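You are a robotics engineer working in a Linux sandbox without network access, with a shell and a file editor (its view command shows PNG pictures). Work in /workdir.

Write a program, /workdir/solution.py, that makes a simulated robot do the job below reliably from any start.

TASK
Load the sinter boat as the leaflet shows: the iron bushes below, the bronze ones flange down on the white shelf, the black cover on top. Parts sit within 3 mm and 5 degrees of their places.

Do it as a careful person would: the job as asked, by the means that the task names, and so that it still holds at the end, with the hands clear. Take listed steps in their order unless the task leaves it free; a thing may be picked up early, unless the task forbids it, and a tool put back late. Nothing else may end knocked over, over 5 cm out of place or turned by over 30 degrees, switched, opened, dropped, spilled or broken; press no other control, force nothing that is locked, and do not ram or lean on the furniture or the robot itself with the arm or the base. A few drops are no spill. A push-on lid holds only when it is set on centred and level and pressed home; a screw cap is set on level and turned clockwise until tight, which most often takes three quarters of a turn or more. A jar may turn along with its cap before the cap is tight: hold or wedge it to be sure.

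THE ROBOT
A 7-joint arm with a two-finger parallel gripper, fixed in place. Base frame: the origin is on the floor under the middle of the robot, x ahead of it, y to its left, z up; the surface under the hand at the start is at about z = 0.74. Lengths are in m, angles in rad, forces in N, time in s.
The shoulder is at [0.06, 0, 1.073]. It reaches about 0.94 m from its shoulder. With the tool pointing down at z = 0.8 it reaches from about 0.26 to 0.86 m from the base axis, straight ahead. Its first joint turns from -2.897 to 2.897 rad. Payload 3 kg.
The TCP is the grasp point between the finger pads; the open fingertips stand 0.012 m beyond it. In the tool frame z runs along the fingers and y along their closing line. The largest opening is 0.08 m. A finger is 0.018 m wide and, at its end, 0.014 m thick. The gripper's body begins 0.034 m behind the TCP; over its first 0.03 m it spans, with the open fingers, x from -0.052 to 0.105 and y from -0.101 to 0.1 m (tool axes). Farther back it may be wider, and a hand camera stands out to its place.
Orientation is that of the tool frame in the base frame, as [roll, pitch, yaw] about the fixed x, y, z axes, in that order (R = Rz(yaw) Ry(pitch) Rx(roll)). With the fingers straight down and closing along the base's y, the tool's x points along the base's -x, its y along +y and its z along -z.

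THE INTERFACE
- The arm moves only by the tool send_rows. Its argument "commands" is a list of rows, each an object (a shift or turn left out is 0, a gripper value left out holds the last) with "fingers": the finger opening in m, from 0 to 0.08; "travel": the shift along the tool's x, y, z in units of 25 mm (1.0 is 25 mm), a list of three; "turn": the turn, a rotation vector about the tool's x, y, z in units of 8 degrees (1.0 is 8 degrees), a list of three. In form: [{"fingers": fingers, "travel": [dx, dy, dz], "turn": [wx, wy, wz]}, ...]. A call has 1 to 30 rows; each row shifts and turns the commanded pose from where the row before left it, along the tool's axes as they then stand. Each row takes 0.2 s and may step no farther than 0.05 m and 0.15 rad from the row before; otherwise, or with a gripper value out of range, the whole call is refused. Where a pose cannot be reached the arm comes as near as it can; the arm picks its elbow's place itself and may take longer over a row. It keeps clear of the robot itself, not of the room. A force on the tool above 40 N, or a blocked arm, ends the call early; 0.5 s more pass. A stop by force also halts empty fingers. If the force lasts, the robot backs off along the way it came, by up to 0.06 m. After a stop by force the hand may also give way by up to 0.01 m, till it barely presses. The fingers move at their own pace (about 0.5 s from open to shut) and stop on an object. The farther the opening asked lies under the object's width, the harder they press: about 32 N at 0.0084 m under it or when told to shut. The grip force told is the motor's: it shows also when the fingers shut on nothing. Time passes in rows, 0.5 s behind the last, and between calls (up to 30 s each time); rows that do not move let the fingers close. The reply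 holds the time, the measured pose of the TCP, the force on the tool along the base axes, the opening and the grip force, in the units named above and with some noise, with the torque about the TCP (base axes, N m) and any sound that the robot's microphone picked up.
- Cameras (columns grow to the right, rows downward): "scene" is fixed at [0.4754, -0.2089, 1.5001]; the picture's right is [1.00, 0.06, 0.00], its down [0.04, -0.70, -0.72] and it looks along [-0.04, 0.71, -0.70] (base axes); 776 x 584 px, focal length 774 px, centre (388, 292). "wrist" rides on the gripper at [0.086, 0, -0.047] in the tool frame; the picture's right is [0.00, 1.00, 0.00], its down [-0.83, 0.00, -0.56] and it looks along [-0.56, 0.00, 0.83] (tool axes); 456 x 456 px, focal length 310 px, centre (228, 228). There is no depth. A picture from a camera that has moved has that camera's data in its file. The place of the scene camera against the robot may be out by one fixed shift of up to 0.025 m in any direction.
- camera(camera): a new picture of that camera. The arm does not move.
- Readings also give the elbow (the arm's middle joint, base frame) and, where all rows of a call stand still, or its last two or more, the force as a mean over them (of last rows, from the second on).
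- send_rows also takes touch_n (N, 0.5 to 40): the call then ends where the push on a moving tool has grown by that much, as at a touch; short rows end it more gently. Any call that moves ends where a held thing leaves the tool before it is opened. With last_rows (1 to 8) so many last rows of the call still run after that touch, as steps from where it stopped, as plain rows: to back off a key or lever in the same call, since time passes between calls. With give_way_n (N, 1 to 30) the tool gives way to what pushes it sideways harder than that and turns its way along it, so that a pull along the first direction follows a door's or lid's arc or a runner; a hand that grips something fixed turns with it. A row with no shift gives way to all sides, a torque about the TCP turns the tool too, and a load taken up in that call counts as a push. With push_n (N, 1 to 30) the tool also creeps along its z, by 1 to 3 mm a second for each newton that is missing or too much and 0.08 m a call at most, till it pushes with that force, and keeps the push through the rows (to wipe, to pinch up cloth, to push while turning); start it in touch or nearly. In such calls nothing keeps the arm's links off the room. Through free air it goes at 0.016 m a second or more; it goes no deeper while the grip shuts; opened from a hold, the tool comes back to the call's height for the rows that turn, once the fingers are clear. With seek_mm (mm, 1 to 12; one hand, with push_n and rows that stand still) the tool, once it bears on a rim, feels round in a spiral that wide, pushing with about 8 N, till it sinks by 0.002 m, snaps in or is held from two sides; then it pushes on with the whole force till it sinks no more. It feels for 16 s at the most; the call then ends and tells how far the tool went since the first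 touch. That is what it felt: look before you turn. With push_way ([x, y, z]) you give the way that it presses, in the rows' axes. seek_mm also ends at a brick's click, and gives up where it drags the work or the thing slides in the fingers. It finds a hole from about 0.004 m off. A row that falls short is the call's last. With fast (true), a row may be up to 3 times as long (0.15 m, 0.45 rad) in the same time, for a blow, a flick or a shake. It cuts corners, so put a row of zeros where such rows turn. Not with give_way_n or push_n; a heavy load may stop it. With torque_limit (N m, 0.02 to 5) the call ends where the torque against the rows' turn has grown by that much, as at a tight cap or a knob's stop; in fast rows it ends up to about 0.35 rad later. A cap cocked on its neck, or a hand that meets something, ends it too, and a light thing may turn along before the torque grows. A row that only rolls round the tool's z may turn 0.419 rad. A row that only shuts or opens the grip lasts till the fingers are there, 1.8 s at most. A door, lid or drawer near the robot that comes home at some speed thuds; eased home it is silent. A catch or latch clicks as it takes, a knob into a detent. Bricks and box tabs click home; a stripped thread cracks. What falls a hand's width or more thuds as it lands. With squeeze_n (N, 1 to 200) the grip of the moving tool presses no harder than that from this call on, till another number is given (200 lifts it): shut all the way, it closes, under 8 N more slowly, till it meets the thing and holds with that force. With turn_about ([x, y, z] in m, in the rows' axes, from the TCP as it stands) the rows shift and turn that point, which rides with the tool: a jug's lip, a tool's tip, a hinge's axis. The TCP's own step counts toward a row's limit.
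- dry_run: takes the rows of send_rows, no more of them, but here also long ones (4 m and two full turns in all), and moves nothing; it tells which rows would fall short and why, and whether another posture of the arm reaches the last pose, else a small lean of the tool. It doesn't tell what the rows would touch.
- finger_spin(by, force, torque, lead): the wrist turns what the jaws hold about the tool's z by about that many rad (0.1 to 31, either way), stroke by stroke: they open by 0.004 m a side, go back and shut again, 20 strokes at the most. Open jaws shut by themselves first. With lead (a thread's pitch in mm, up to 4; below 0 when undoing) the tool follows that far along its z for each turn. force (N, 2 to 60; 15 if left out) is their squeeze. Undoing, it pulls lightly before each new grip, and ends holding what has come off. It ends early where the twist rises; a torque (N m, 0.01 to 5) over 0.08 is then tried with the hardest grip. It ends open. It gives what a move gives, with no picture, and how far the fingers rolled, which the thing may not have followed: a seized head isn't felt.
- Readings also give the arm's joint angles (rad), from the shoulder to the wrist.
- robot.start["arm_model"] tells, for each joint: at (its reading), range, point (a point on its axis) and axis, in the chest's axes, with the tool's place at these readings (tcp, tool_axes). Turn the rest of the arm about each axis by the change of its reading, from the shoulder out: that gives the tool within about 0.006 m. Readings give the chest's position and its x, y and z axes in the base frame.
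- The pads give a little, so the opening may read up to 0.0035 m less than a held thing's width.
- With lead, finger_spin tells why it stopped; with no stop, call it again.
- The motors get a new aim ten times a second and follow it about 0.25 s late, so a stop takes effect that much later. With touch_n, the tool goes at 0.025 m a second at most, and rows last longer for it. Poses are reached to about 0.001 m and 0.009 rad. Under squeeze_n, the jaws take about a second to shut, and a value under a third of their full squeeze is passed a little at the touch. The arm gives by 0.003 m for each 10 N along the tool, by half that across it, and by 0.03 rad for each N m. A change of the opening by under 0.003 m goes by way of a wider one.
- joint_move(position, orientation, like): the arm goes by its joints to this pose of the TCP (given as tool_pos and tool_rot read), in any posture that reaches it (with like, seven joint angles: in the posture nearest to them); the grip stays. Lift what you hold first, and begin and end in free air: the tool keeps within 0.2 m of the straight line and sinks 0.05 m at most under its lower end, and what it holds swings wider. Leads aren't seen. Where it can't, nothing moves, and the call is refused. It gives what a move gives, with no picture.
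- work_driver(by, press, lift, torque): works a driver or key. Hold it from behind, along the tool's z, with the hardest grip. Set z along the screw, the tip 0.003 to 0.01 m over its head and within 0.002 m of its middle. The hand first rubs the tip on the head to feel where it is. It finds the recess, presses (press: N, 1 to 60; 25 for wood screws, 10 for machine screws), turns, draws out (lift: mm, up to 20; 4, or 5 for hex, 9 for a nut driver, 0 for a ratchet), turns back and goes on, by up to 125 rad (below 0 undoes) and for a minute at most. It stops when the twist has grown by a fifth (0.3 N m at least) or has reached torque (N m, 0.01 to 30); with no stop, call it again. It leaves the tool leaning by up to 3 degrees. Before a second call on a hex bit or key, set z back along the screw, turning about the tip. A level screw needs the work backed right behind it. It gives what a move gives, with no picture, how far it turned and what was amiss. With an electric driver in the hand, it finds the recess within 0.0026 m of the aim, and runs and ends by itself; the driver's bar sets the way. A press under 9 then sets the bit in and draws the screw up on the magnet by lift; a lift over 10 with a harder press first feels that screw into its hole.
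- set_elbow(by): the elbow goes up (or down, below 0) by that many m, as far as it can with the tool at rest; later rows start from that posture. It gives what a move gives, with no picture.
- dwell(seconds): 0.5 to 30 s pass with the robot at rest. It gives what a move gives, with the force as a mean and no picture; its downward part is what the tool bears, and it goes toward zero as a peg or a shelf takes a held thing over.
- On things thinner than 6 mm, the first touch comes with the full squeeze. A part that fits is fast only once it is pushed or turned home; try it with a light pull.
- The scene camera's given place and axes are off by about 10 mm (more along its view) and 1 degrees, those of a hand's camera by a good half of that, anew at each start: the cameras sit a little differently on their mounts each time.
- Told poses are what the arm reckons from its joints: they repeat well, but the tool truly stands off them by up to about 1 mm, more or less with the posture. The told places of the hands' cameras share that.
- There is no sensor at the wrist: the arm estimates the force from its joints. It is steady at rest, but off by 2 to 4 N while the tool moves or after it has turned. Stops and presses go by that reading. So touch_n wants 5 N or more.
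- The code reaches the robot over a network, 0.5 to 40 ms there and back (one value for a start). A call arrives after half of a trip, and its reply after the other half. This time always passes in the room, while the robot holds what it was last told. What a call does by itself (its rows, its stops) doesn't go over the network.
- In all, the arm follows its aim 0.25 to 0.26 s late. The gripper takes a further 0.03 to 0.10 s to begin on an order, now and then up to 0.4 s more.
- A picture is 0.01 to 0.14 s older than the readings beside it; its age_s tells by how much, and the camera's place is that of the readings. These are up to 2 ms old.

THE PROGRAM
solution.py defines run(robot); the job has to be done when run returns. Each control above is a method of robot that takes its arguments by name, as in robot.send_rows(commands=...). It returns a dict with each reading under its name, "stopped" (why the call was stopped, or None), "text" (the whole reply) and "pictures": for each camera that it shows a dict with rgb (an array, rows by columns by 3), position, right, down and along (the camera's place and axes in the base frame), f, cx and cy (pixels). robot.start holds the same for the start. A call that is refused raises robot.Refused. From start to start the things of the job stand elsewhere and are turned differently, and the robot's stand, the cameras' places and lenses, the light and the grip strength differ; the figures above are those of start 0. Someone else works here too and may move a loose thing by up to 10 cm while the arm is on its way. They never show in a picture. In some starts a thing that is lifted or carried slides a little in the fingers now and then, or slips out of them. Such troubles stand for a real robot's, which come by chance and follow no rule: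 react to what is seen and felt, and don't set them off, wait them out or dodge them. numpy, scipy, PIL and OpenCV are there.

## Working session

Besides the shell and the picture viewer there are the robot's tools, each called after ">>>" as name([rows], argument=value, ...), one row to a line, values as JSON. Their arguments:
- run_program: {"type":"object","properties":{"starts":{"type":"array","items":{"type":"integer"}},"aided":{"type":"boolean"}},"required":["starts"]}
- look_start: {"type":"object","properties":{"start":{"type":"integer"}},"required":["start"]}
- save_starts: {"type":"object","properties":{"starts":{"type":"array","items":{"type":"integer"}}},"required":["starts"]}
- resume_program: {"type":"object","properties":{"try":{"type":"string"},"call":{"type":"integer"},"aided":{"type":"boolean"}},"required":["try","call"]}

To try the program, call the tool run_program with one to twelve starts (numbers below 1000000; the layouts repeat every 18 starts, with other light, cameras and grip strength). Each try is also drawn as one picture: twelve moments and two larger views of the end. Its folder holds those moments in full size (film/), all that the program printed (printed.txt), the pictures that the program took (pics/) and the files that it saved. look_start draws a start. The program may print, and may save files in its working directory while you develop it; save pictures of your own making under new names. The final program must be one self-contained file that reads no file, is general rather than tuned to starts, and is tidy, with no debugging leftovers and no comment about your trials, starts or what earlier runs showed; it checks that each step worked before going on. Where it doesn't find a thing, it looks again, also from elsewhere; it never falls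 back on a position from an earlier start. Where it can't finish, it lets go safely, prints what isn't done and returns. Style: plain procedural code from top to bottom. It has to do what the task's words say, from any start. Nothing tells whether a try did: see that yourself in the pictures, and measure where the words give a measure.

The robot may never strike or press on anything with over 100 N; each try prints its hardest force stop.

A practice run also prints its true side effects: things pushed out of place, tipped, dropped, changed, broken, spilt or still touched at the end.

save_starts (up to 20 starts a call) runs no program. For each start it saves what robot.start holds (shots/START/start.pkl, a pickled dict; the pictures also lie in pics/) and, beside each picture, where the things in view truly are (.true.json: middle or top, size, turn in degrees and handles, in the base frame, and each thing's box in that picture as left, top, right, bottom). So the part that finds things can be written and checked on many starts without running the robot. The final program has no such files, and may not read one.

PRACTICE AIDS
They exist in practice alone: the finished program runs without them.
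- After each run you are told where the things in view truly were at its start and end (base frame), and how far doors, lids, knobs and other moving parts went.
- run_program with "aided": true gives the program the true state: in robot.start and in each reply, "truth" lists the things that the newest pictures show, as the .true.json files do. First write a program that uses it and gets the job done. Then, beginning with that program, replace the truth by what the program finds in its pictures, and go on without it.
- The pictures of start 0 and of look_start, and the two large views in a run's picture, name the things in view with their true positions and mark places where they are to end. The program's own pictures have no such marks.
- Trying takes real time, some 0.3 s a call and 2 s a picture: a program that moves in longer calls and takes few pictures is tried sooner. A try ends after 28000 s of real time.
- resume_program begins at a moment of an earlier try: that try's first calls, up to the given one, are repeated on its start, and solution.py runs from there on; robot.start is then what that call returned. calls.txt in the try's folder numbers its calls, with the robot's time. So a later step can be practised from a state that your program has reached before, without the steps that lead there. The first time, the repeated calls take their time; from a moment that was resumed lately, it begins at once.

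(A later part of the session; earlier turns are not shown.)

View /workdir/v/leaf.png

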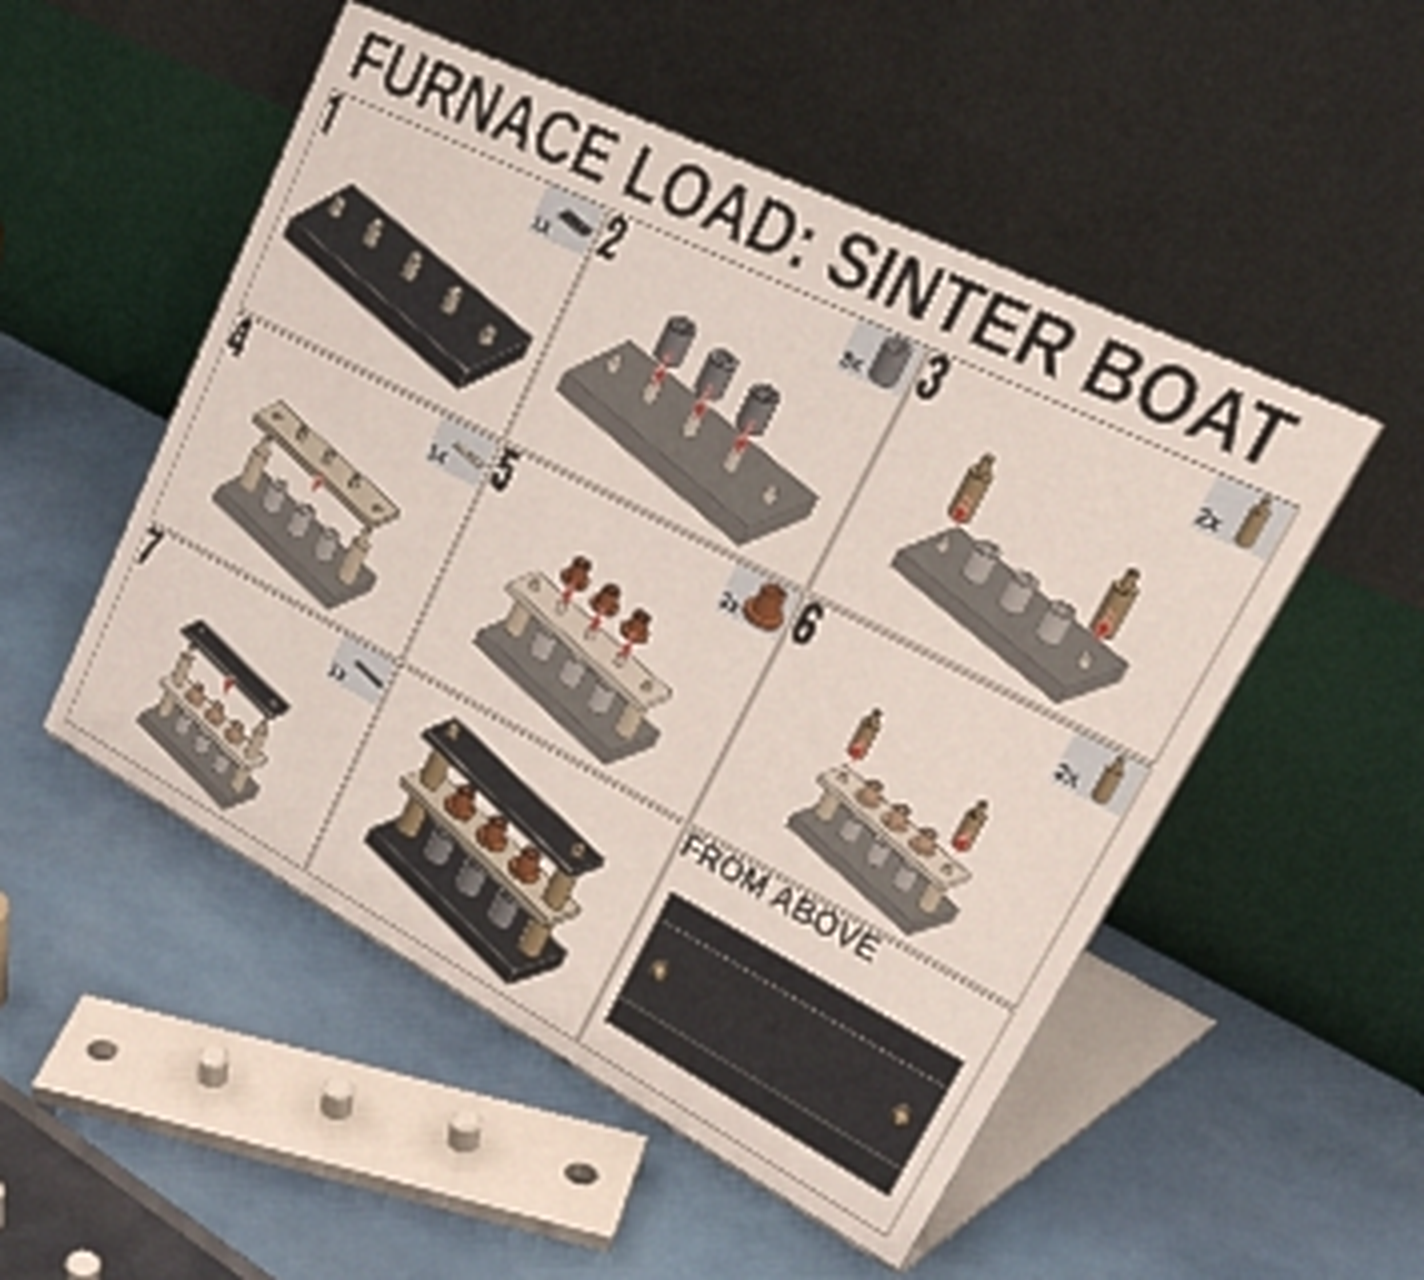

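View /workdir/v/m0.png

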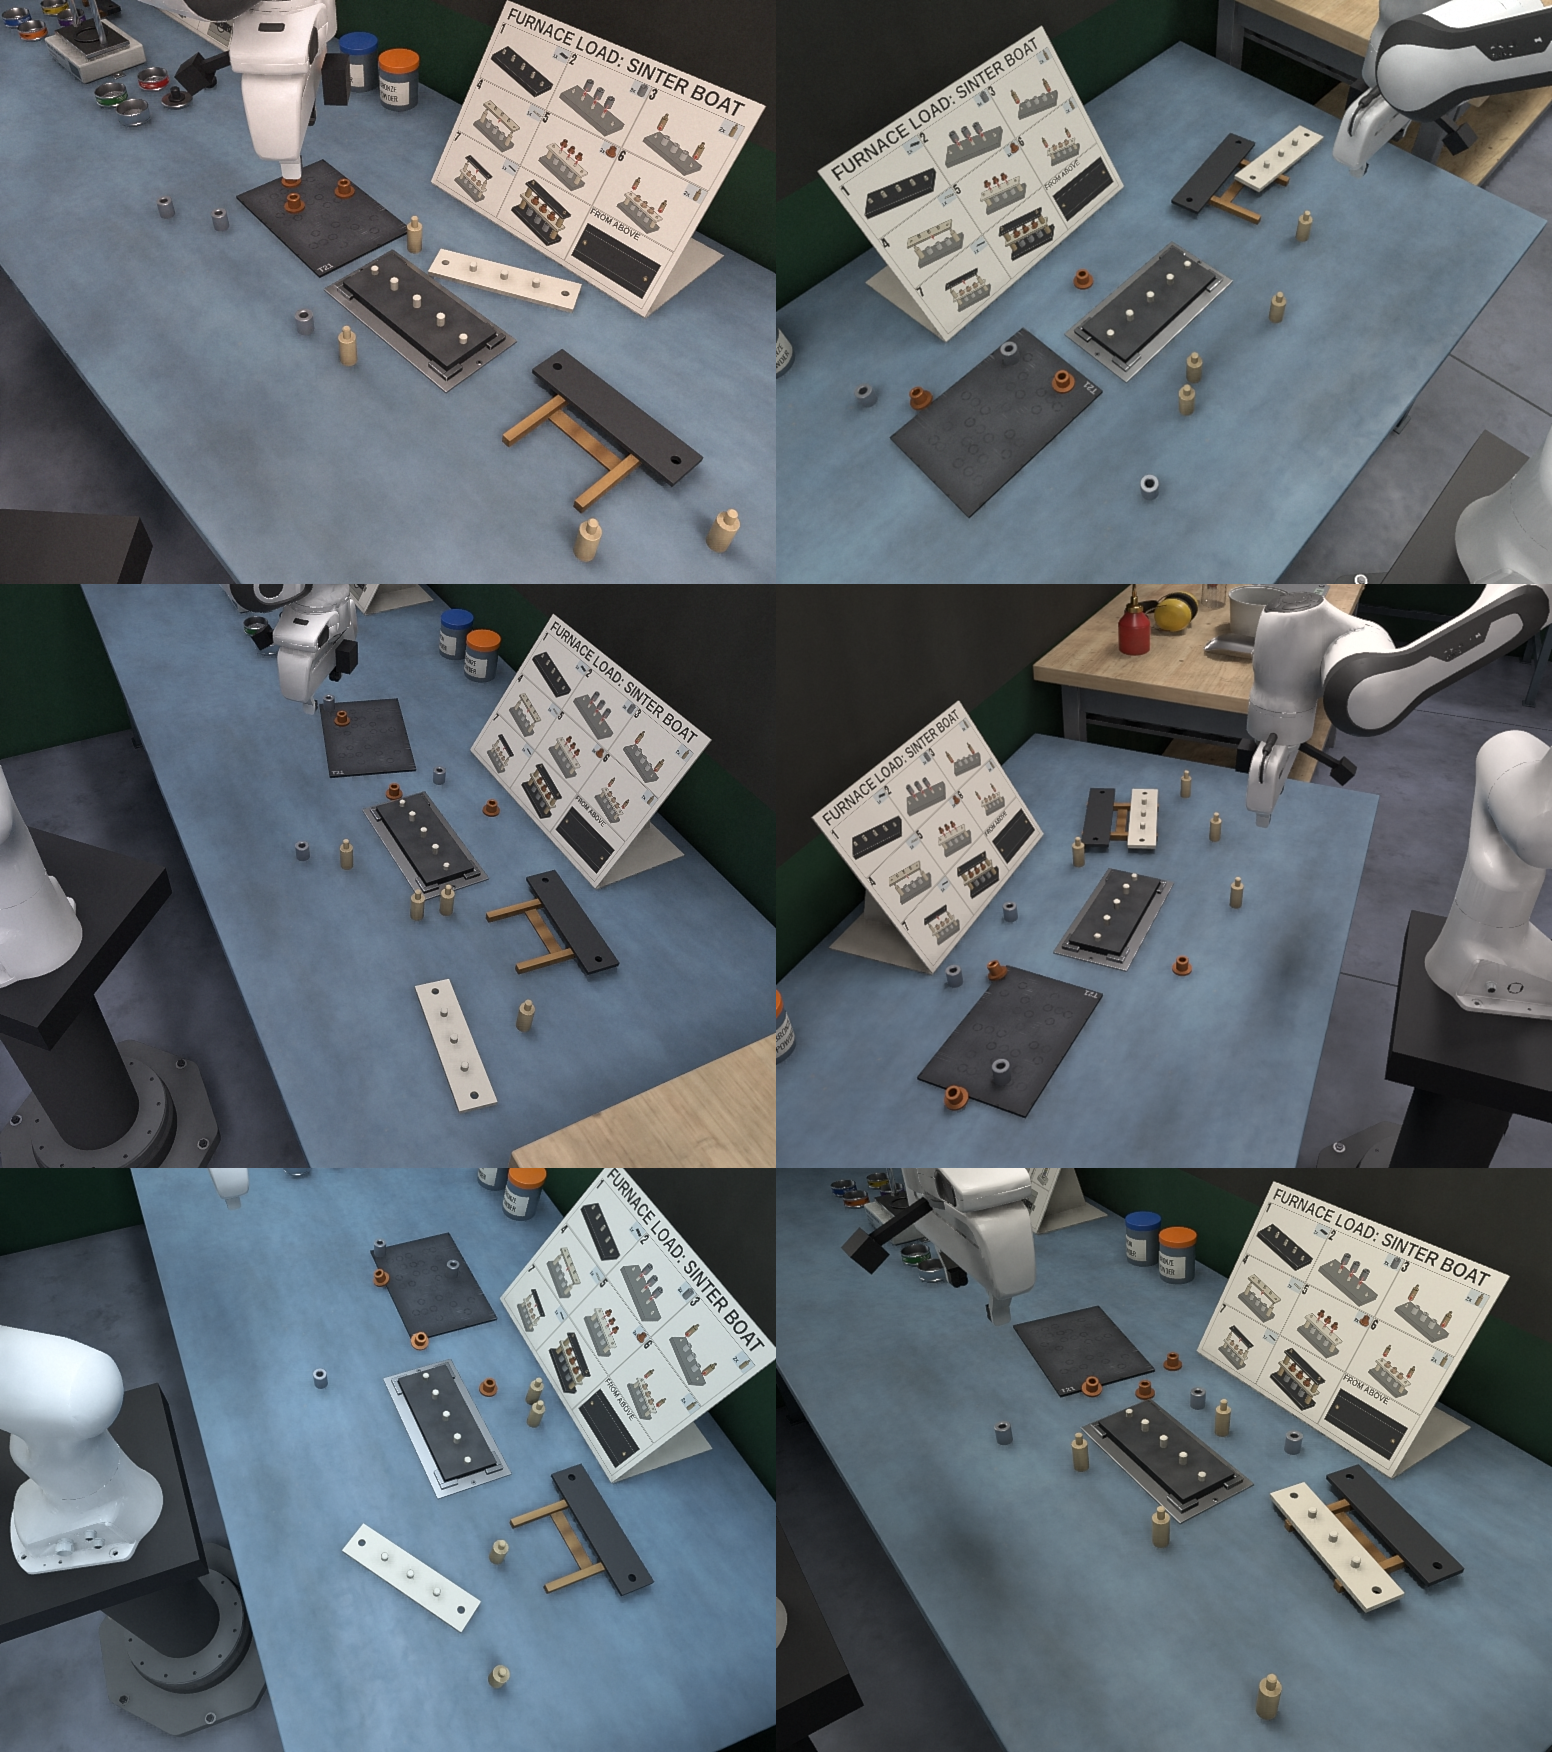

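View /workdir/v/m1.png

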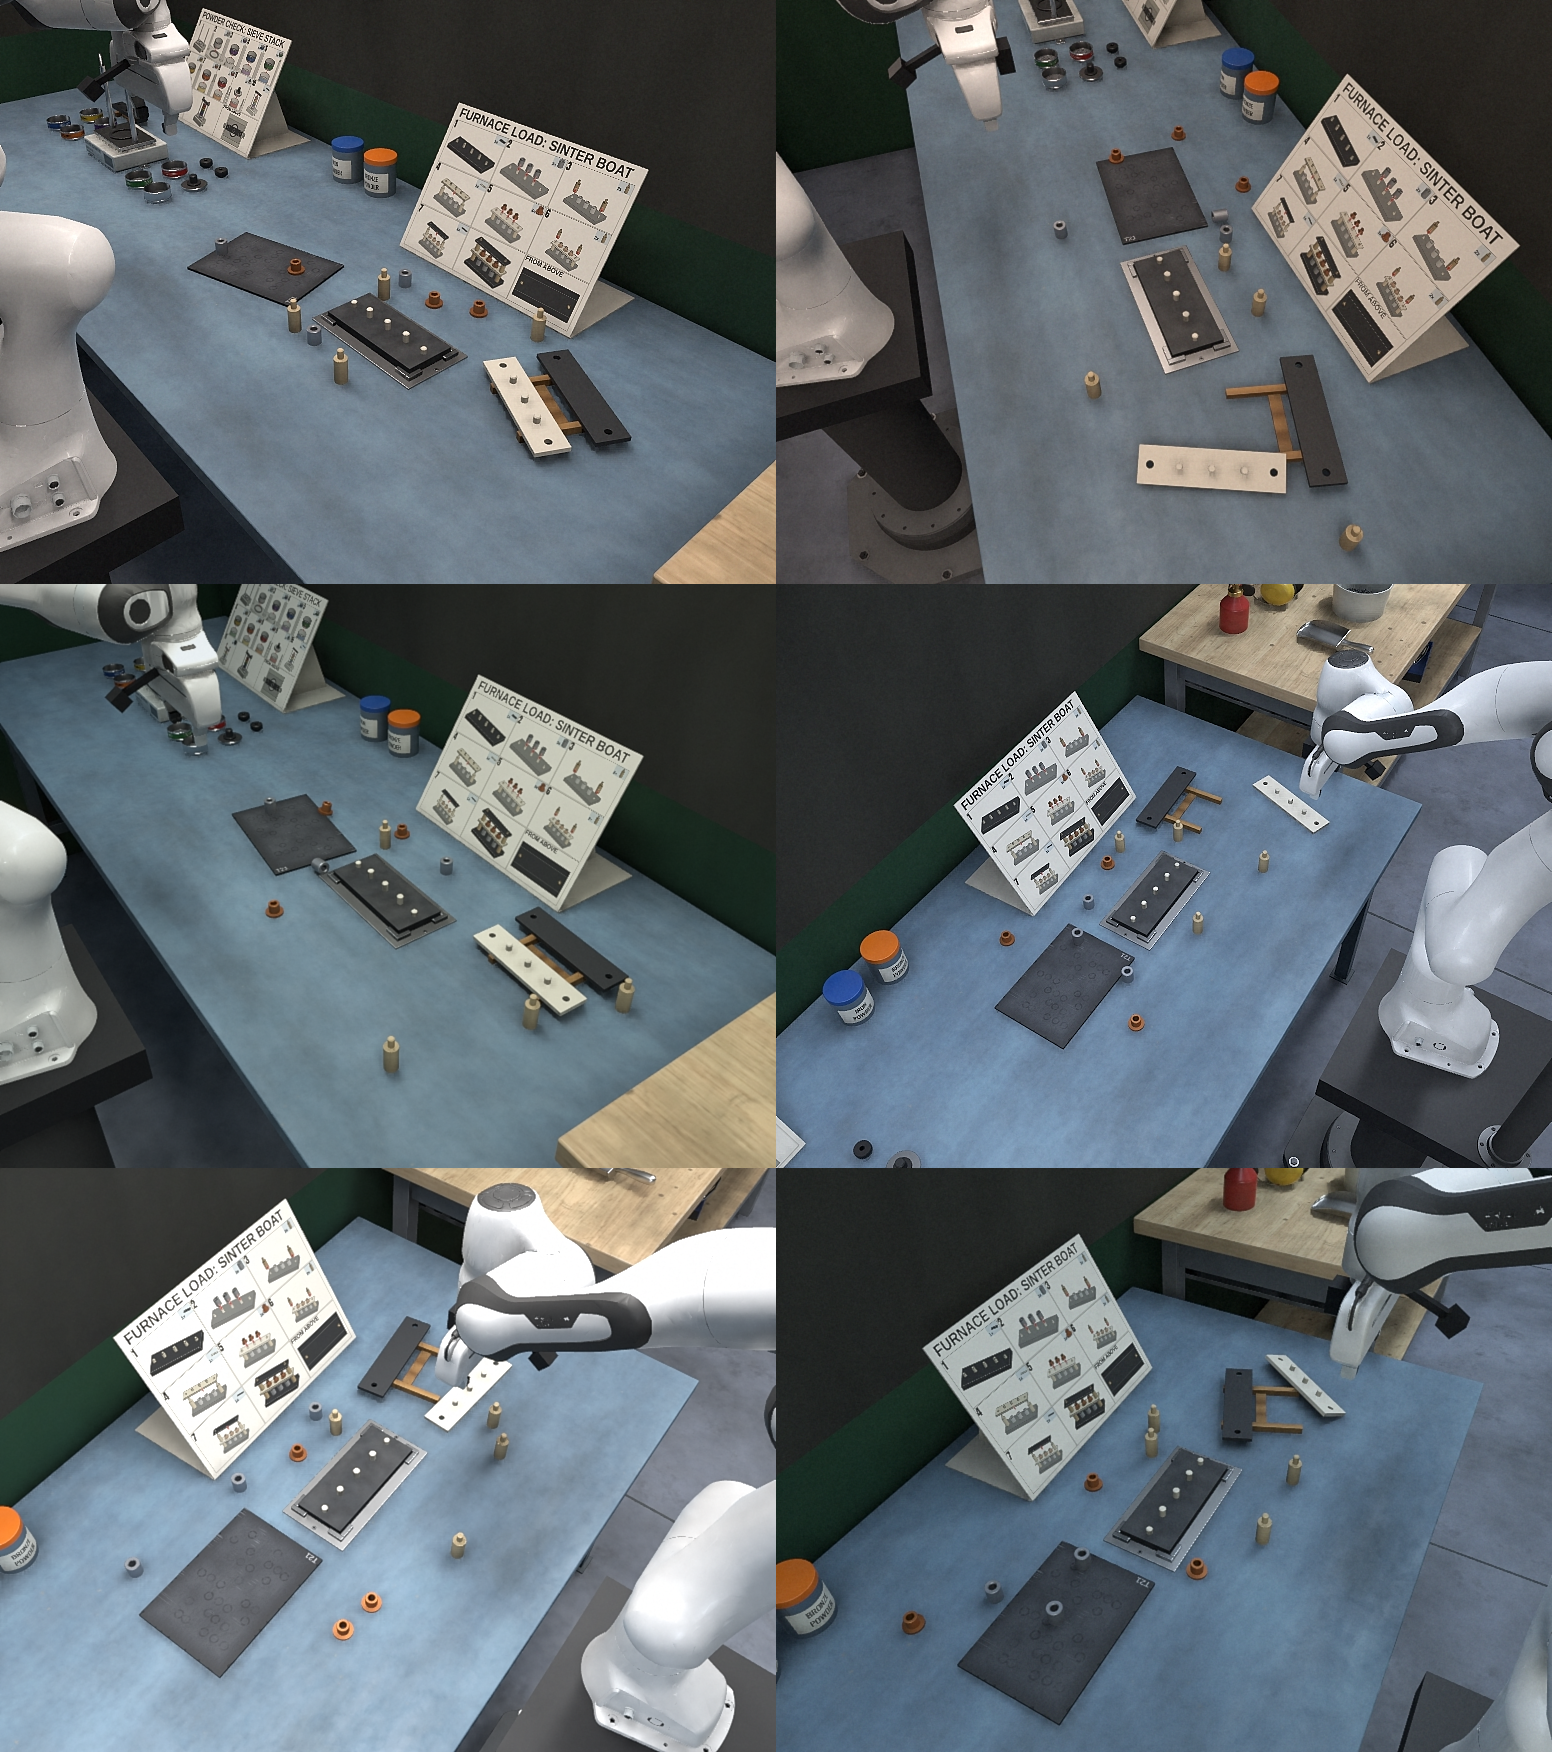

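View /workdir/v/m2.png

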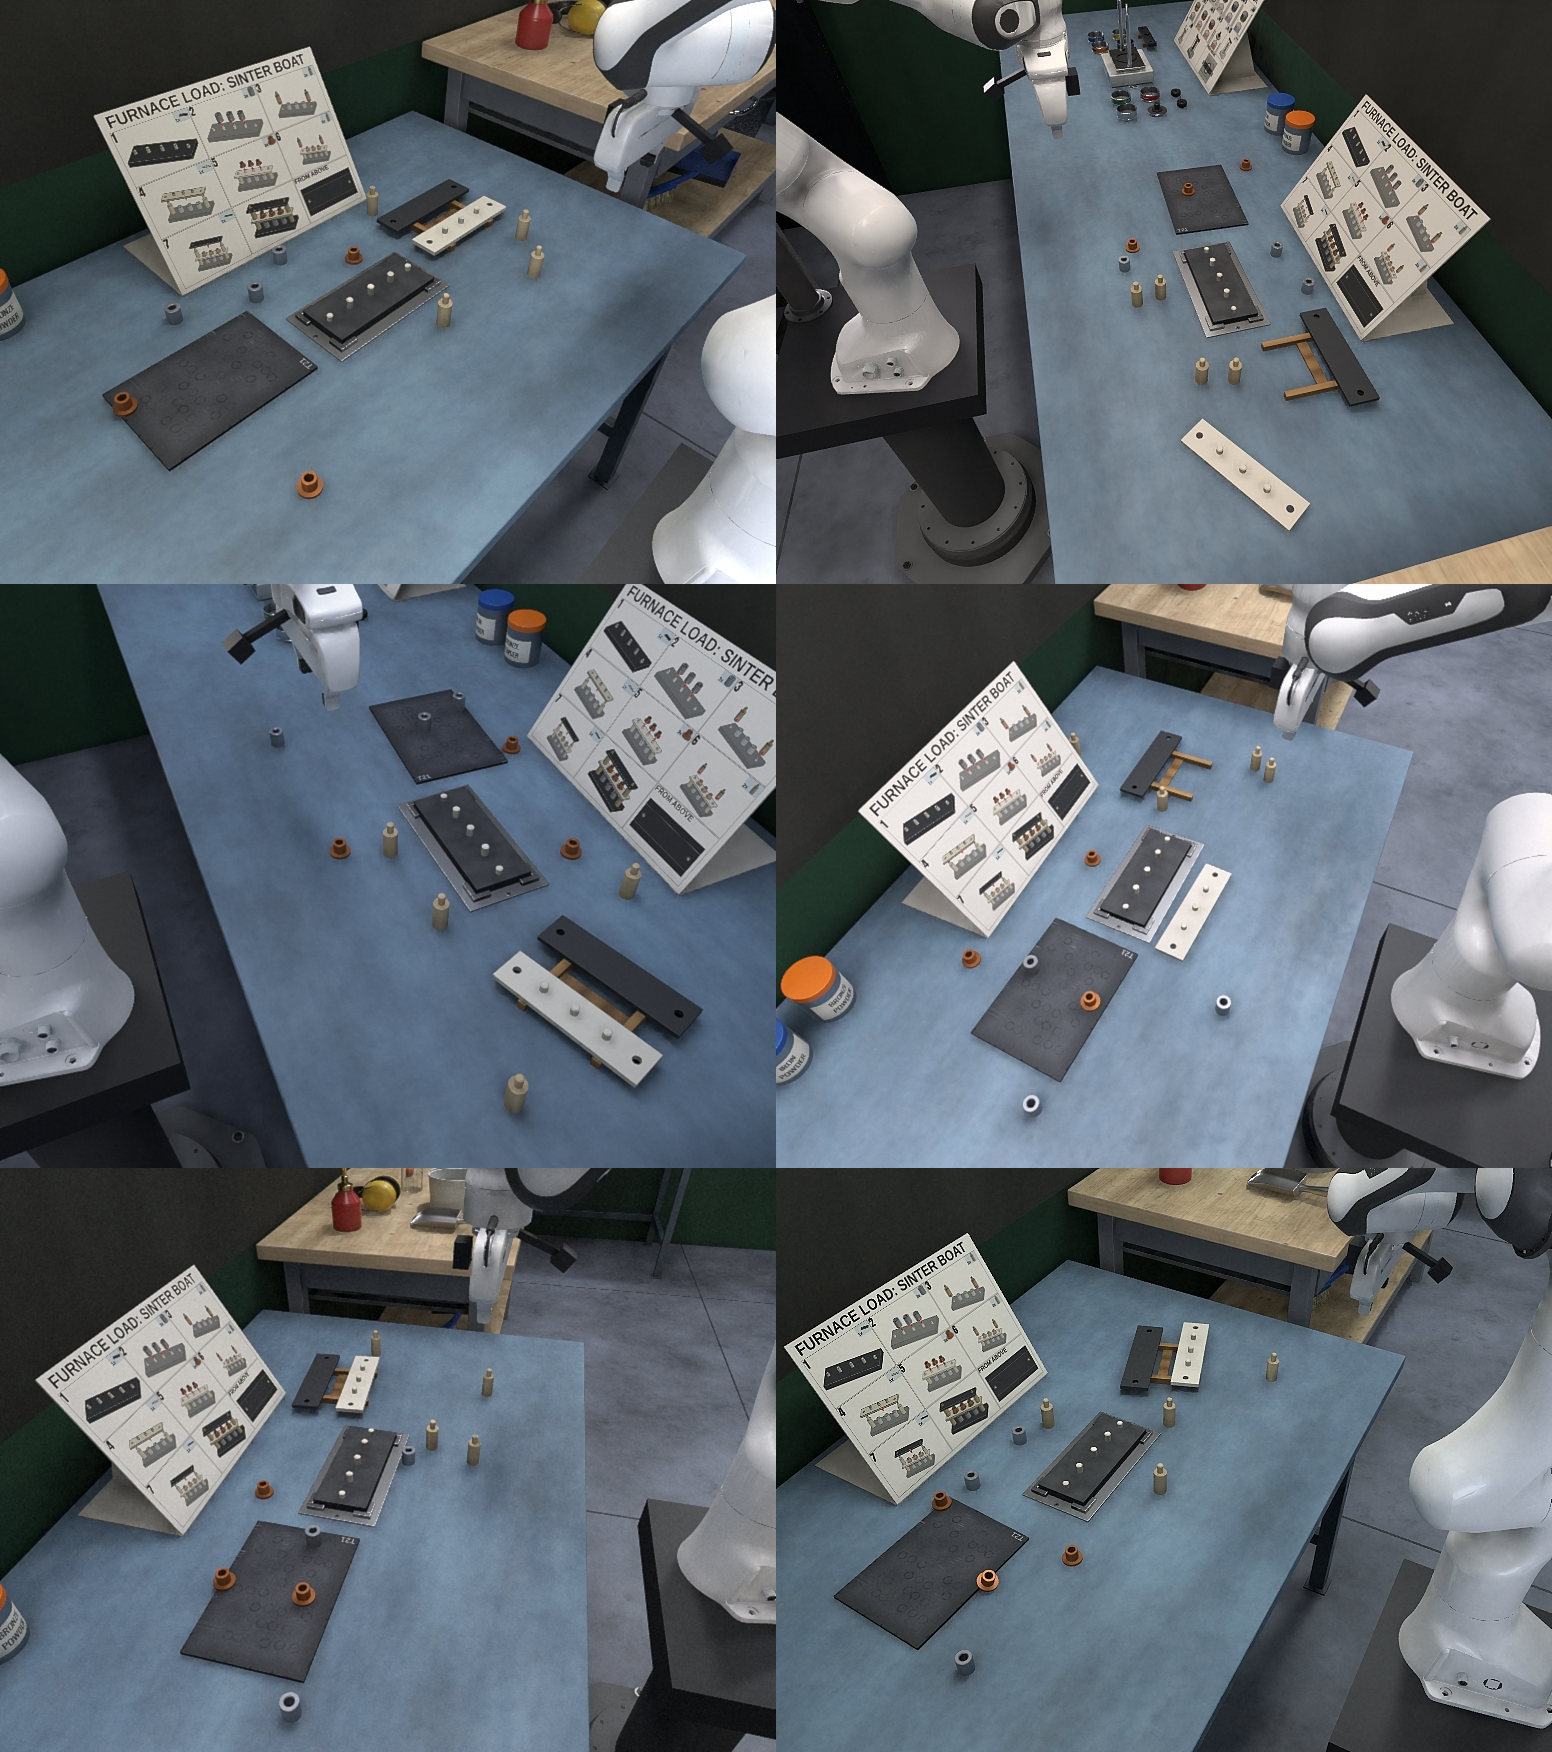

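```bash
cd /workdir; python3 -c "
import json,pickle,numpy as np
for i in range(18):
    s=pickle.load(open(f'shots/{i}/start.pkl','rb'))
    T=json.load(open(f'shots/{i}/pics/000_scene.true.json'))['things']
    W=json.load(open(f'shots/{i}/pics/000_wrist.true.json'))['things']
    for w in W:
        if not any(w['centre']==t['centre'] for t in T): T.append(w)
    print(i,s['tool_pos'],s['tool_rot'],s['chest position'],'n',len(T),'f',s['pictures']['scene']['f'],s['pictures']['wrist']['f'])
    d={}
    for t in T: d.setdefault(t['name'],[]).append(t)
    for k in sorted(d):
        print('   ',k[:14],set(tuple(t['size']) for t in d[k]),' '.join('(%.2f %.2f %.3f%s%s)'%(*t['centre'][:2],t['foot_top_z'][0],' y%d'%t['yaw'] if t['size'][0]>.1 else '',' T%d'%t['tilt'] if t['tilt'] else '') for t in d[k]))
"
```

```text
0 [0.3355, 0.448, 1.0789] [3.142, 0.0, -3.141] [0.0, -0.0001, 1.0729] n 13 f 774.1 309.9
    ceramic prop {(0.022, 0.022, 0.06)} (0.44 0.68 0.740) (0.64 0.21 0.740) (0.78 0.23 0.740) (0.36 0.46 0.740)
    ceramic shelf {(0.21, 0.054, 0.02)} (0.57 0.62 0.740 y-19)
    flanged bronze {(0.032, 0.032, 0.022)} (0.24 0.77 0.746) (0.32 0.81 0.746) (0.23 0.83 0.746)
    graphite cover {(0.21, 0.054, 0.008)} (0.69 0.38 0.754 y-48)
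    long iron bush {(0.024, 0.024, 0.028)} (0.30 0.51 0.740) (0.14 0.72 0.740) (0.04 0.75 0.740)
    sinter boat ba {(0.21, 0.09, 0.032)} (0.45 0.54 0.744 y-45)
1 [0.4556, -0.2233, 1.0147] [3.14, -0.004, -3.14] [-0.0001, 0.0001, 1.073] n 14 f 719.7 309.9
    ceramic prop {(0.022, 0.022, 0.06)} (0.49 0.11 0.740) (0.52 0.07 0.740) (0.49 -0.10 0.740) (0.56 -0.26 0.740)
    ceramic shelf {(0.21, 0.054, 0.02)} (0.69 -0.39 0.740 y91 T5)
    flanged bronze {(0.032, 0.032, 0.022)} (0.79 0.35 0.739 T12) (0.77 0.05 0.740) (0.65 0.20 0.746)
    graphite cover {(0.21, 0.054, 0.008)} (0.76 -0.28 0.754 y-81)
    long iron bush {(0.024, 0.024, 0.028)} (0.74 0.22 0.746) (0.84 0.40 0.740) (0.45 0.24 0.740)
    plate rest {(0.122, 0.15, 0.014)} (0.71 -0.28 0.740 y-81)
    sinter boat ba {(0.21, 0.09, 0.032)} (0.65 0.01 0.744 y-90)
2 [0.3931, 0.3984, 1.0448] [3.142, 0.0, 3.141] [0.0001, -0.0002, 1.0731] n 14 f 802.3 309.9
    bush carrier t {(0.17, 0.245, 0.006)} (0.34 0.69 0.740 y29)
    ceramic prop {(0.022, 0.022, 0.06)} (0.60 0.27 0.740) (0.81 0.13 0.740) (0.64 0.30 0.740) (0.45 0.34 0.740)
    ceramic shelf {(0.21, 0.054, 0.02)} (0.73 0.06 0.740 y126)
    flanged bronze {(0.032, 0.032, 0.022)} (0.46 0.54 0.740) (0.28 0.71 0.746) (0.65 0.56 0.740)
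    graphite cover {(0.21, 0.054, 0.008)} (0.84 0.34 0.754 y-50)
    long iron bush {(0.024, 0.024, 0.028)} (0.24 0.75 0.746) (0.53 0.61 0.740) (0.37 0.33 0.740)
    sinter boat ba {(0.21, 0.09, 0.032)} (0.56 0.43 0.744 y-45)
3 [0.4019, 0.0904, 1.0444] [3.142, 0.0, 3.141] [0.0, 0.0, 1.073] n 13 f 802.3 309.9
    ceramic prop {(0.022, 0.022, 0.06)} (0.77 -0.06 0.740) (0.55 -0.23 0.740) (0.46 -0.04 0.740) (0.66 -0.37 0.740)
    ceramic shelf {(0.21, 0.054, 0.02)} (0.70 -0.23 0.754 y-72)
    flanged bronze {(0.032, 0.032, 0.022)} (0.78 0.27 0.738 T22) (0.50 0.15 0.740) (0.71 0.50 0.738 T14)
    graphite cover {(0.21, 0.054, 0.008)} (0.79 -0.20 0.754 y-72)
    long iron bush {(0.024, 0.024, 0.028)} (0.82 0.13 0.740) (0.67 0.45 0.746) (0.83 0.30 0.740)
    sinter boat ba {(0.21, 0.09, 0.032)} (0.65 0.07 0.744 y-90)
4 [0.36, 0.2308, 1.0898] [3.142, 0.0, -3.14] [0.0001, -0.0001, 1.073] n 12 f 620.6 309.9
    ceramic prop {(0.022, 0.022, 0.06)} (0.76 -0.04 0.740) (0.74 -0.08 0.740) (0.58 -0.28 0.740) (0.51 -0.44 0.740)
    ceramic shelf {(0.21, 0.054, 0.02)} (0.45 -0.26 0.740 y124)
    flanged bronze {(0.032, 0.032, 0.022)} (0.62 0.14 0.739 T16) (0.70 0.01 0.740) (0.61 0.31 0.738 T18)
    graphite cover {(0.21, 0.054, 0.008)} (0.74 -0.29 0.754 y-89)
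    long iron bush {(0.024, 0.024, 0.028)} (0.43 0.12 0.740) (0.64 0.38 0.746) (0.75 0.28 0.746)
5 [0.407, -0.0522, 1.0839] [-3.14, 0.0, -3.141] [0.0, -0.0002, 1.073] n 13 f 726.8 309.9
    ceramic prop {(0.022, 0.022, 0.06)} (0.54 0.01 0.740) (0.75 -0.04 0.740) (0.55 -0.17 0.740) (0.50 -0.42 0.740)
    ceramic shelf {(0.21, 0.054, 0.02)} (0.71 -0.31 0.754 y-101)
    flanged bronze {(0.032, 0.032, 0.022)} (0.65 0.16 0.739 T16) (0.72 0.11 0.740) (0.80 0.15 0.740)
    graphite cover {(0.21, 0.054, 0.008)} (0.80 -0.33 0.754 y-101)
    long iron bush {(0.024, 0.024, 0.028)} (0.81 -0.13 0.740) (0.48 0.13 0.740) (0.77 0.03 0.740)
    sinter boat ba {(0.21, 0.09, 0.032)} (0.65 -0.04 0.744 y-90)
6 [0.3997, 0.2999, 1.0737] [-3.142, -0.002, 3.142] [0.0, -0.0, 1.0729] n 13 f 802.3 309.9
    bush carrier t {(0.17, 0.245, 0.006)} (0.57 0.29 0.740 y17)
    ceramic prop {(0.022, 0.022, 0.06)} (0.50 0.08 0.740) (0.68 0.06 0.740) (0.47 -0.07 0.740) (0.79 -0.20 0.740)
    ceramic shelf {(0.21, 0.054, 0.02)} (0.63 -0.31 0.754 y-117)
    flanged bronze {(0.032, 0.032, 0.022)} (0.73 -0.01 0.740) (0.77 -0.08 0.740) (0.60 0.23 0.746)
    graphite cover {(0.21, 0.054, 0.008)} (0.71 -0.35 0.754 y-117)
    long iron bush {(0.024, 0.024, 0.028)} (0.73 0.07 0.740) (0.50 0.03 0.740) (0.53 0.38 0.746)
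7 [0.379, 0.0657, 1.0767] [-3.141, 0.0, -3.14] [-0.0, -0.0, 1.0729] n 14 f 613.9 309.9
    bush carrier t {(0.17, 0.245, 0.006)} (0.65 0.15 0.740 y-4)
    ceramic prop {(0.022, 0.022, 0.06)} (0.71 -0.08 0.740) (0.42 -0.25 0.740) (0.68 -0.59 0.740) (0.73 -0.20 0.740)
    ceramic shelf {(0.21, 0.054, 0.02)} (0.54 -0.44 0.740 y156 T23)
    flanged bronze {(0.032, 0.032, 0.022)} (0.77 0.30 0.740) (0.83 0.10 0.740) (0.61 0.27 0.746)
    graphite cover {(0.21, 0.054, 0.008)} (0.71 -0.41 0.754 y-105)
    long iron bush {(0.024, 0.024, 0.028)} (0.75 0.03 0.737 T90) (0.45 0.10 0.740) (0.74 -0.02 0.740)
    sinter boat ba {(0.21, 0.09, 0.032)} (0.60 -0.14 0.744 y-90)
8 [0.3915, 0.1233, 1.0895] [3.141, 0.0, 3.142] [0.0001, -0.0001, 1.0731] n 13 f 802.3 309.9
    bush carrier t {(0.17, 0.245, 0.006)} (0.62 0.25 0.740 y-6)
    ceramic prop {(0.022, 0.022, 0.06)} (0.74 0.10 0.740) (0.79 -0.47 0.740) (0.65 -0.41 0.740) (0.44 -0.36 0.740)
    ceramic shelf {(0.21, 0.054, 0.02)} (0.72 -0.33 0.754 y-92)
    flanged bronze {(0.032, 0.032, 0.022)} (0.47 0.04 0.740) (0.80 0.12 0.740) (0.71 0.27 0.738 T18)
    graphite cover {(0.21, 0.054, 0.008)} (0.81 -0.33 0.754 y-92)
    long iron bush {(0.024, 0.024, 0.028)} (0.60 0.10 0.737 T80) (0.62 0.34 0.746) (0.79 -0.03 0.740)
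9 [0.4044, -0.2432, 1.0109] [-3.141, 0.0, 3.141] [0.0, -0.0, 1.073] n 14 f 802.3 309.9
    ceramic prop {(0.022, 0.022, 0.06)} (0.80 -0.06 0.740) (0.53 0.04 0.740) (0.49 -0.18 0.740) (0.70 -0.16 0.740)
    ceramic shelf {(0.21, 0.054, 0.02)} (0.53 -0.40 0.740 y161)
    flanged bronze {(0.032, 0.032, 0.022)} (0.80 -0.01 0.740) (0.51 0.30 0.740) (0.86 0.28 0.740)
    graphite cover {(0.21, 0.054, 0.008)} (0.79 -0.25 0.754 y-86)
    long iron bush {(0.024, 0.024, 0.028)} (0.59 0.22 0.740) (0.76 0.11 0.740) (0.72 0.20 0.746)
    plate rest {(0.122, 0.15, 0.014)} (0.75 -0.26 0.740 y-86)
    sinter boat ba {(0.21, 0.09, 0.032)} (0.65 0.01 0.744 y-90)
10 [0.4592, -0.1547, 1.0395] [3.14, -0.001, -3.142] [-0.0, -0.0, 1.073] n 14 f 802.3 309.9
    ceramic prop {(0.022, 0.022, 0.06)} (0.70 -0.10 0.740) (0.38 -0.02 0.740) (0.43 -0.23 0.740) (0.48 -0.29 0.740)
    ceramic shelf {(0.21, 0.054, 0.02)} (0.55 -0.33 0.740 y-93)
    flanged bronze {(0.032, 0.032, 0.022)} (0.44 0.14 0.740) (0.72 -0.02 0.740) (0.45 0.20 0.740)
    graphite cover {(0.21, 0.054, 0.008)} (0.71 -0.30 0.754 y-81)
    long iron bush {(0.024, 0.024, 0.028)} (0.75 -0.11 0.740) (0.78 0.32 0.740) (0.76 0.09 0.740)
    plate rest {(0.122, 0.15, 0.014)} (0.67 -0.31 0.740 y-81)
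    sinter boat ba {(0.21, 0.09, 0.032)} (0.60 -0.04 0.744 y-90)
11 [0.3734, -0.3095, 1.0804] [-3.142, 0.0, -3.14] [-0.0001, -0.0001, 1.073] n 14 f 656.9 309.9
    ceramic prop {(0.022, 0.022, 0.06)} (0.72 -0.38 0.740) (0.44 -0.23 0.740) (0.70 -0.32 0.740) (0.45 -0.38 0.740)
    ceramic shelf {(0.21, 0.054, 0.02)} (0.52 -0.63 0.740 y144 T20)
    flanged bronze {(0.032, 0.032, 0.022)} (0.75 -0.20 0.740) (0.82 0.15 0.740) (0.51 -0.13 0.740)
    graphite cover {(0.21, 0.054, 0.008)} (0.61 -0.51 0.754 y-66)
    long iron bush {(0.024, 0.024, 0.028)} (0.75 0.06 0.740) (0.64 0.04 0.746) (0.66 -0.05 0.746)
    plate rest {(0.122, 0.15, 0.014)} (0.57 -0.53 0.740 y-66)
    sinter boat ba {(0.21, 0.09, 0.032)} (0.60 -0.23 0.744 y-90)
12 [0.3903, -0.2881, 0.9951] [3.141, 0.0, 3.141] [-0.0001, -0.0, 1.0729] n 14 f 638.8 309.9
    ceramic prop {(0.022, 0.022, 0.06)} (0.53 -0.08 0.740) (0.83 -0.22 0.740) (0.50 -0.29 0.740) (0.58 -0.36 0.740)
    ceramic shelf {(0.21, 0.054, 0.02)} (0.67 -0.29 0.754 y-90)
    flanged bronze {(0.032, 0.032, 0.022)} (0.75 -0.10 0.740) (0.72 0.36 0.746) (0.46 0.26 0.740)
    graphite cover {(0.21, 0.054, 0.008)} (0.76 -0.30 0.754 y-90)
    long iron bush {(0.024, 0.024, 0.028)} (0.79 0.09 0.740) (0.84 0.00 0.740) (0.83 0.21 0.740)
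    plate rest {(0.122, 0.15, 0.014)} (0.72 -0.29 0.740 y-90)
    sinter boat ba {(0.21, 0.09, 0.032)} (0.65 -0.04 0.744 y-90)
13 [0.3828, 0.2194, 1.0507] [-3.14, 0.002, -3.14] [-0.0001, 0.0, 1.0731] n 13 f 556.9 309.9
    ceramic prop {(0.022, 0.022, 0.06)} (0.53 0.02 0.740) (0.55 -0.20 0.740) (0.60 -0.21 0.740) (0.48 0.01 0.740)
    ceramic shelf {(0.21, 0.054, 0.02)} (0.56 -0.38 0.740 y123)
    flanged bronze {(0.032, 0.032, 0.022)} (0.68 0.34 0.746) (0.85 0.41 0.740) (0.50 0.18 0.740)
    graphite cover {(0.21, 0.054, 0.008)} (0.80 -0.22 0.754 y-90)
    long iron bush {(0.024, 0.024, 0.028)} (0.82 -0.04 0.740) (0.47 0.12 0.740) (0.80 0.08 0.740)
    sinter boat ba {(0.21, 0.09, 0.032)} (0.65 0.01 0.744 y-90)
14 [0.4591, 0.1566, 1.0191] [3.142, 0.0, -3.141] [-0.0001, 0.0001, 1.073] n 14 f 725.9 309.9
    bush carrier t {(0.17, 0.245, 0.006)} (0.73 0.34 0.740 y-4)
    ceramic prop {(0.022, 0.022, 0.06)} (0.49 -0.33 0.740) (0.53 0.10 0.740) (0.81 -0.12 0.740) (0.54 -0.06 0.740)
    ceramic shelf {(0.21, 0.054, 0.02)} (0.61 -0.27 0.754 y-70)
    flanged bronze {(0.032, 0.032, 0.022)} (0.46 0.13 0.740) (0.78 -0.01 0.740) (0.83 0.25 0.740)
    graphite cover {(0.21, 0.054, 0.008)} (0.70 -0.24 0.754 y-70)
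    long iron bush {(0.024, 0.024, 0.028)} (0.46 0.43 0.740) (0.80 0.40 0.746) (0.72 0.36 0.746)
    sinter boat ba {(0.21, 0.09, 0.032)} (0.65 0.07 0.744 y-90)
15 [0.4198, -0.2432, 1.0357] [3.141, 0.0, -3.142] [0.0002, -0.0, 1.0731] n 14 f 575.6 309.9
    ceramic prop {(0.022, 0.022, 0.06)} (0.48 -0.39 0.740) (0.66 -0.22 0.740) (0.52 -0.41 0.740) (0.91 -0.29 0.740)
    ceramic shelf {(0.21, 0.054, 0.02)} (0.49 -0.01 0.740 y-92)
    flanged bronze {(0.032, 0.032, 0.022)} (0.57 0.23 0.746) (0.80 0.25 0.740) (0.72 -0.03 0.740)
    graphite cover {(0.21, 0.054, 0.008)} (0.73 -0.32 0.754 y-89)
    long iron bush {(0.024, 0.024, 0.028)} (0.37 0.15 0.740) (0.57 0.41 0.740) (0.69 0.22 0.746)
    plate rest {(0.122, 0.15, 0.014)} (0.68 -0.32 0.740 y-89)
    sinter boat ba {(0.21, 0.09, 0.032)} (0.60 -0.04 0.744 y-90)
16 [0.4571, -0.1362, 1.0595] [-3.141, 0.0, -3.142] [-0.0, -0.0002, 1.0731] n 13 f 580.8 309.9
    ceramic prop {(0.022, 0.022, 0.06)} (0.54 -0.18 0.740) (0.46 -0.16 0.740) (0.46 -0.39 0.740) (0.73 -0.50 0.740)
    ceramic shelf {(0.21, 0.054, 0.02)} (0.72 -0.34 0.754 y-84)
    flanged bronze {(0.032, 0.032, 0.022)} (0.79 0.01 0.740) (0.76 0.20 0.746) (0.64 0.20 0.746)
    graphite cover {(0.21, 0.054, 0.008)} (0.81 -0.34 0.754 y-84)
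    long iron bush {(0.024, 0.024, 0.028)} (0.60 0.36 0.740) (0.57 -0.13 0.740) (0.67 0.10 0.746)
    sinter boat ba {(0.21, 0.09, 0.032)} (0.65 -0.09 0.744 y-90)
17 [0.3505, -0.4171, 1.0087] [-3.141, 0.0, -3.142] [-0.0, -0.0, 1.0731] n 12 f 802.3 309.9
    ceramic prop {(0.022, 0.022, 0.06)} (0.52 -0.46 0.740) (0.57 -0.08 0.740) (0.64 -0.24 0.740) (0.83 -0.13 0.740)
    ceramic shelf {(0.21, 0.054, 0.02)} (0.69 -0.44 0.754 y-70)
    flanged bronze {(0.032, 0.032, 0.022)} (0.62 0.12 0.740) (0.86 0.12 0.746) (0.70 0.22 0.738 T18)
    graphite cover {(0.21, 0.054, 0.008)} (0.77 -0.38 0.754 y-70)
    long iron bush {(0.024, 0.024, 0.028)} (0.85 -0.07 0.740) (0.85 0.06 0.740) (0.64 0.35 0.740)
```

>>> save_starts(starts=[18,19,25,26,33,1000,5003])

```text
shots/18: start.pkl, pics/000_scene.true.json, pics/000_wrist.true.json
shots/19: start.pkl, pics/000_scene.true.json, pics/000_wrist.true.json
shots/25: start.pkl, pics/000_scene.true.json, pics/000_wrist.true.json
shots/26: start.pkl, pics/000_scene.true.json, pics/000_wrist.true.json
shots/33: start.pkl, pics/000_scene.true.json, pics/000_wrist.true.json
shots/1000: start.pkl, pics/000_scene.true.json, pics/000_wrist.true.json
shots/5003: start.pkl, pics/000_scene.true.json, pics/000_wrist.true.json
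```

```bash
cd /workdir; cat > solution.py <<'EOF'
import numpy as np, pickle, time, os
from scipy.spatial.transform import Rotation as Rot
def pose(r):
    return np.array(r['tool_pos']), Rot.from_euler('xyz', r['tool_rot']).as_matrix()
def rows_to(p0,R0,p1,R1,step=0.045,ang=0.14):
    rv=Rot.from_matrix(R0.T@R1).as_rotvec()
    n=int(max(1,np.ceil(np.linalg.norm(p1-p0)/step),np.ceil(np.linalg.norm(rv)/ang)))
    rows=[];R=R0
    for i in range(n):
        rows.append({'travel':list(R.T@(p1-p0)/n/0.025),'turn':list(rv/n/np.radians(8))})
        R=R@Rot.from_rotvec(rv/n).as_matrix()
    return rows
def run(robot):
    print(os.getcwd(), os.path.exists('/workdir/shots'))
    st={'r':robot.start}; log=[]
    def go(p1,R1):
        p0,R0=pose(st['r']); rows=rows_to(p0,R0,p1,R1)
        for k in range(0,len(rows),30):
            t=time.time(); r=robot.send_rows(commands=rows[k:k+30]); st['r']=r
        p,R=pose(r)
        print('go',len(rows),'t %.1f'%(time.time()-t),r['clock'],'err',np.round((p-p1)*1000,1),np.round(Rot.from_matrix(R@R1.T).as_rotvec(),4),r['stopped'],list(r['pictures']),r['contact_force'])
    def snap(c='wrist'):
        t=time.time(); r=robot.camera(camera=c); log.append(r); print('snap %.1f'%(time.time()-t),r['clock'],r['tool_pos'],r['tool_rot']); return r
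    def look(pt,dist,yaw,tilt):
        R=Rot.from_euler('z',yaw).as_matrix()@np.diag([-1.,1,-1])@Rot.from_euler('y',tilt).as_matrix()
        al=R@np.array([-0.5625,0,0.8268]); c=np.array(pt)-dist*al
        p=c-R@np.array([0.086,0,-0.047])
        go(p,R); go(p,R); snap()
    T={}
    for t in robot.start['truth']['things'] if isinstance(robot.start['truth'],dict) else robot.start['truth']: T.setdefault(t['name'],[]).append(t)
    b=np.array(T['sinter boat base'][0]['centre'])
    look(b,0.4,0.8,0.6)
    print(st['r']['text']); print({k:v for k,v in st['r'].items() if k not in('pictures','text','truth')})
    look(b,0.22,0.8,0.0)
    look(b,0.22,0.8,0.4)
    look(b,0.22,-0.7,0.0)
    snap('scene')
    look(T['long iron bush'][0]['centre'],0.18,0.8,0.0)
    look(T['flanged bronze bush'][0]['centre'],0.16,0.8,0.0)
    look(T['ceramic prop'][3]['centre'],0.16,0.8,0.0)
    look(T['ceramic shelf'][0]['centre'],0.2,0.8,0.0)
    look(T['graphite cover'][0]['centre'],0.2,0.8,0.0)
    snap('scene')
    look(T['graphite cover'][0]['centre'],0.2,-1.5,0.0)
    snap('scene')
    r=robot.dry_run(commands=[{'travel':[-20,0,0]}]); print(r['text']); print([k for k in r])
    pickle.dump(log,open('log.pkl','wb'))
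EOF
```

```text
(no output)
```

>>> run_program(starts=[0], aided=true)

```text
start 0: the program crashed; ended at 3 s after 3 calls; force stops 0; side effects: none; picture: runs/003_start0/film.png
truly, at the start (base frame, m): long iron bush middle [0.301, 0.507, 0.754], turned 37.0 degrees; flanged bronze bush middle [0.245, 0.765, 0.757], turned -21.0 degrees; long iron bush middle [0.136, 0.719, 0.754], turned -171.0 degrees; flanged bronze bush middle [0.32, 0.807, 0.757], turned -138.0 degrees; long iron bush middle [0.042, 0.746, 0.754], turned -136.0 degrees; flanged bronze bush middle [0.228, 0.832, 0.757], turned 62.0 degrees; ceramic prop middle [0.439, 0.681, 0.77], turned 100.0 degrees; ceramic prop middle [0.638, 0.206, 0.77], turned -131.0 degrees; ceramic prop middle [0.777, 0.225, 0.77], turned -113.0 degrees; ceramic prop middle [0.365, 0.456, 0.77], turned 94.0 degrees; ceramic shelf middle [0.569, 0.616, 0.75], turned -19.0 degrees; graphite cover middle [0.687, 0.376, 0.758], turned -48.0 degrees; sinter boat base middle [0.449, 0.541, 0.76], turned -45.0 degrees
truly, at the end (base frame, m): long iron bush middle [0.301, 0.507, 0.754], turned 37.0 degrees; flanged bronze bush middle [0.245, 0.765, 0.757], turned -21.0 degrees; flanged bronze bush middle [0.32, 0.807, 0.757], turned -138.0 degrees; flanged bronze bush middle [0.228, 0.832, 0.757], turned 62.0 degrees; ceramic prop middle [0.439, 0.681, 0.77], turned 100.0 degrees; ceramic prop middle [0.638, 0.206, 0.77], turned -131.0 degrees; ceramic prop middle [0.777, 0.225, 0.77], turned -113.0 degrees; ceramic prop middle [0.365, 0.456, 0.77], turned 94.0 degrees; ceramic shelf middle [0.569, 0.616, 0.75], turned -19.0 degrees; graphite cover middle [0.687, 0.376, 0.758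], turned -48.0 degrees; sinter boat base middle [0.449, 0.541, 0.76], turned -45.0 degrees; leaflet middle [0.674, 0.766, 0.873], turned -45.0 degrees; bush carrier tray middle [0.288, 0.756, 0.743], turned 41.0 degrees; plate rest middle [0.654, 0.345, 0.747], turned -48.0 degrees
/workdir/runs/003_start0 True
go 8 t 0.9 2.1 err [-31.1 -28.    0.8] [ 0.0567 -0.1251 -0.1719] None [] [1.1, 0.1, 0.1]
go 2 t 0.3 2.9 err [-31.4 -28.    0.8] [ 0.0553 -0.1263 -0.1729] None [] [0.8, 0.4, 0.0]
Traceback (most recent call last):
  File "solution.py", line 32, in run
    look(b,0.4,0.8,0.6)
    ~~~~^^^^^^^^^^^^^^^
  File "solution.py", line 28, in look
    go(p,R); go(p,R); snap()
                      ~~~~^^
  File "solution.py", line 23, in snap
    t=time.time(); r=robot.camera(camera=c); log.append(r); print('snap %.1f'%(time.time()-t),r['clock'],r['tool_pos'],r['tool_rot']); return r
                                                                                              ~^^^^^^^^^
KeyError: 'clock'
```

```bash
cd /workdir; python3 - <<'EOF'
import json
for a,b in [(0,18),(1,19),(7,25),(8,26),(15,33),(1000%18,1000),(5003%18,5003)]:
    A=json.load(open(f'shots/{a}/pics/000_scene.true.json'))['things'];B=json.load(open(f'shots/{b}/pics/000_scene.true.json'))['things']
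    print(a,b,len(A),len(B),sum(any(x['centre']==y['centre'] for y in B) for x in A))
EOF
sed -i "s/print('snap %.1f'%(time.time()-t),r\['clock'\],r\['tool_pos'\],r\['tool_rot'\])/r['move']=st['r']; print('snap %.1f'%(time.time()-t),list(r))/; s/look(b,0.4,0.8,0.6)/look(b,0.4,0.8,0.2)/" solution.py; ls runs/003_start0; cat runs/003_start0/calls.txt
```

```text
0 18 13 15 11
1 19 14 14 13
7 25 14 14 13
8 26 13 12 12
15 33 14 14 13
10 1000 14 14 14
17 5003 12 12 12
calls.txt
film
film.png
pics
printed.txt
solution.py
1 2.1 s send_rows
2 2.9 s send_rows
3 2.9 s camera
```

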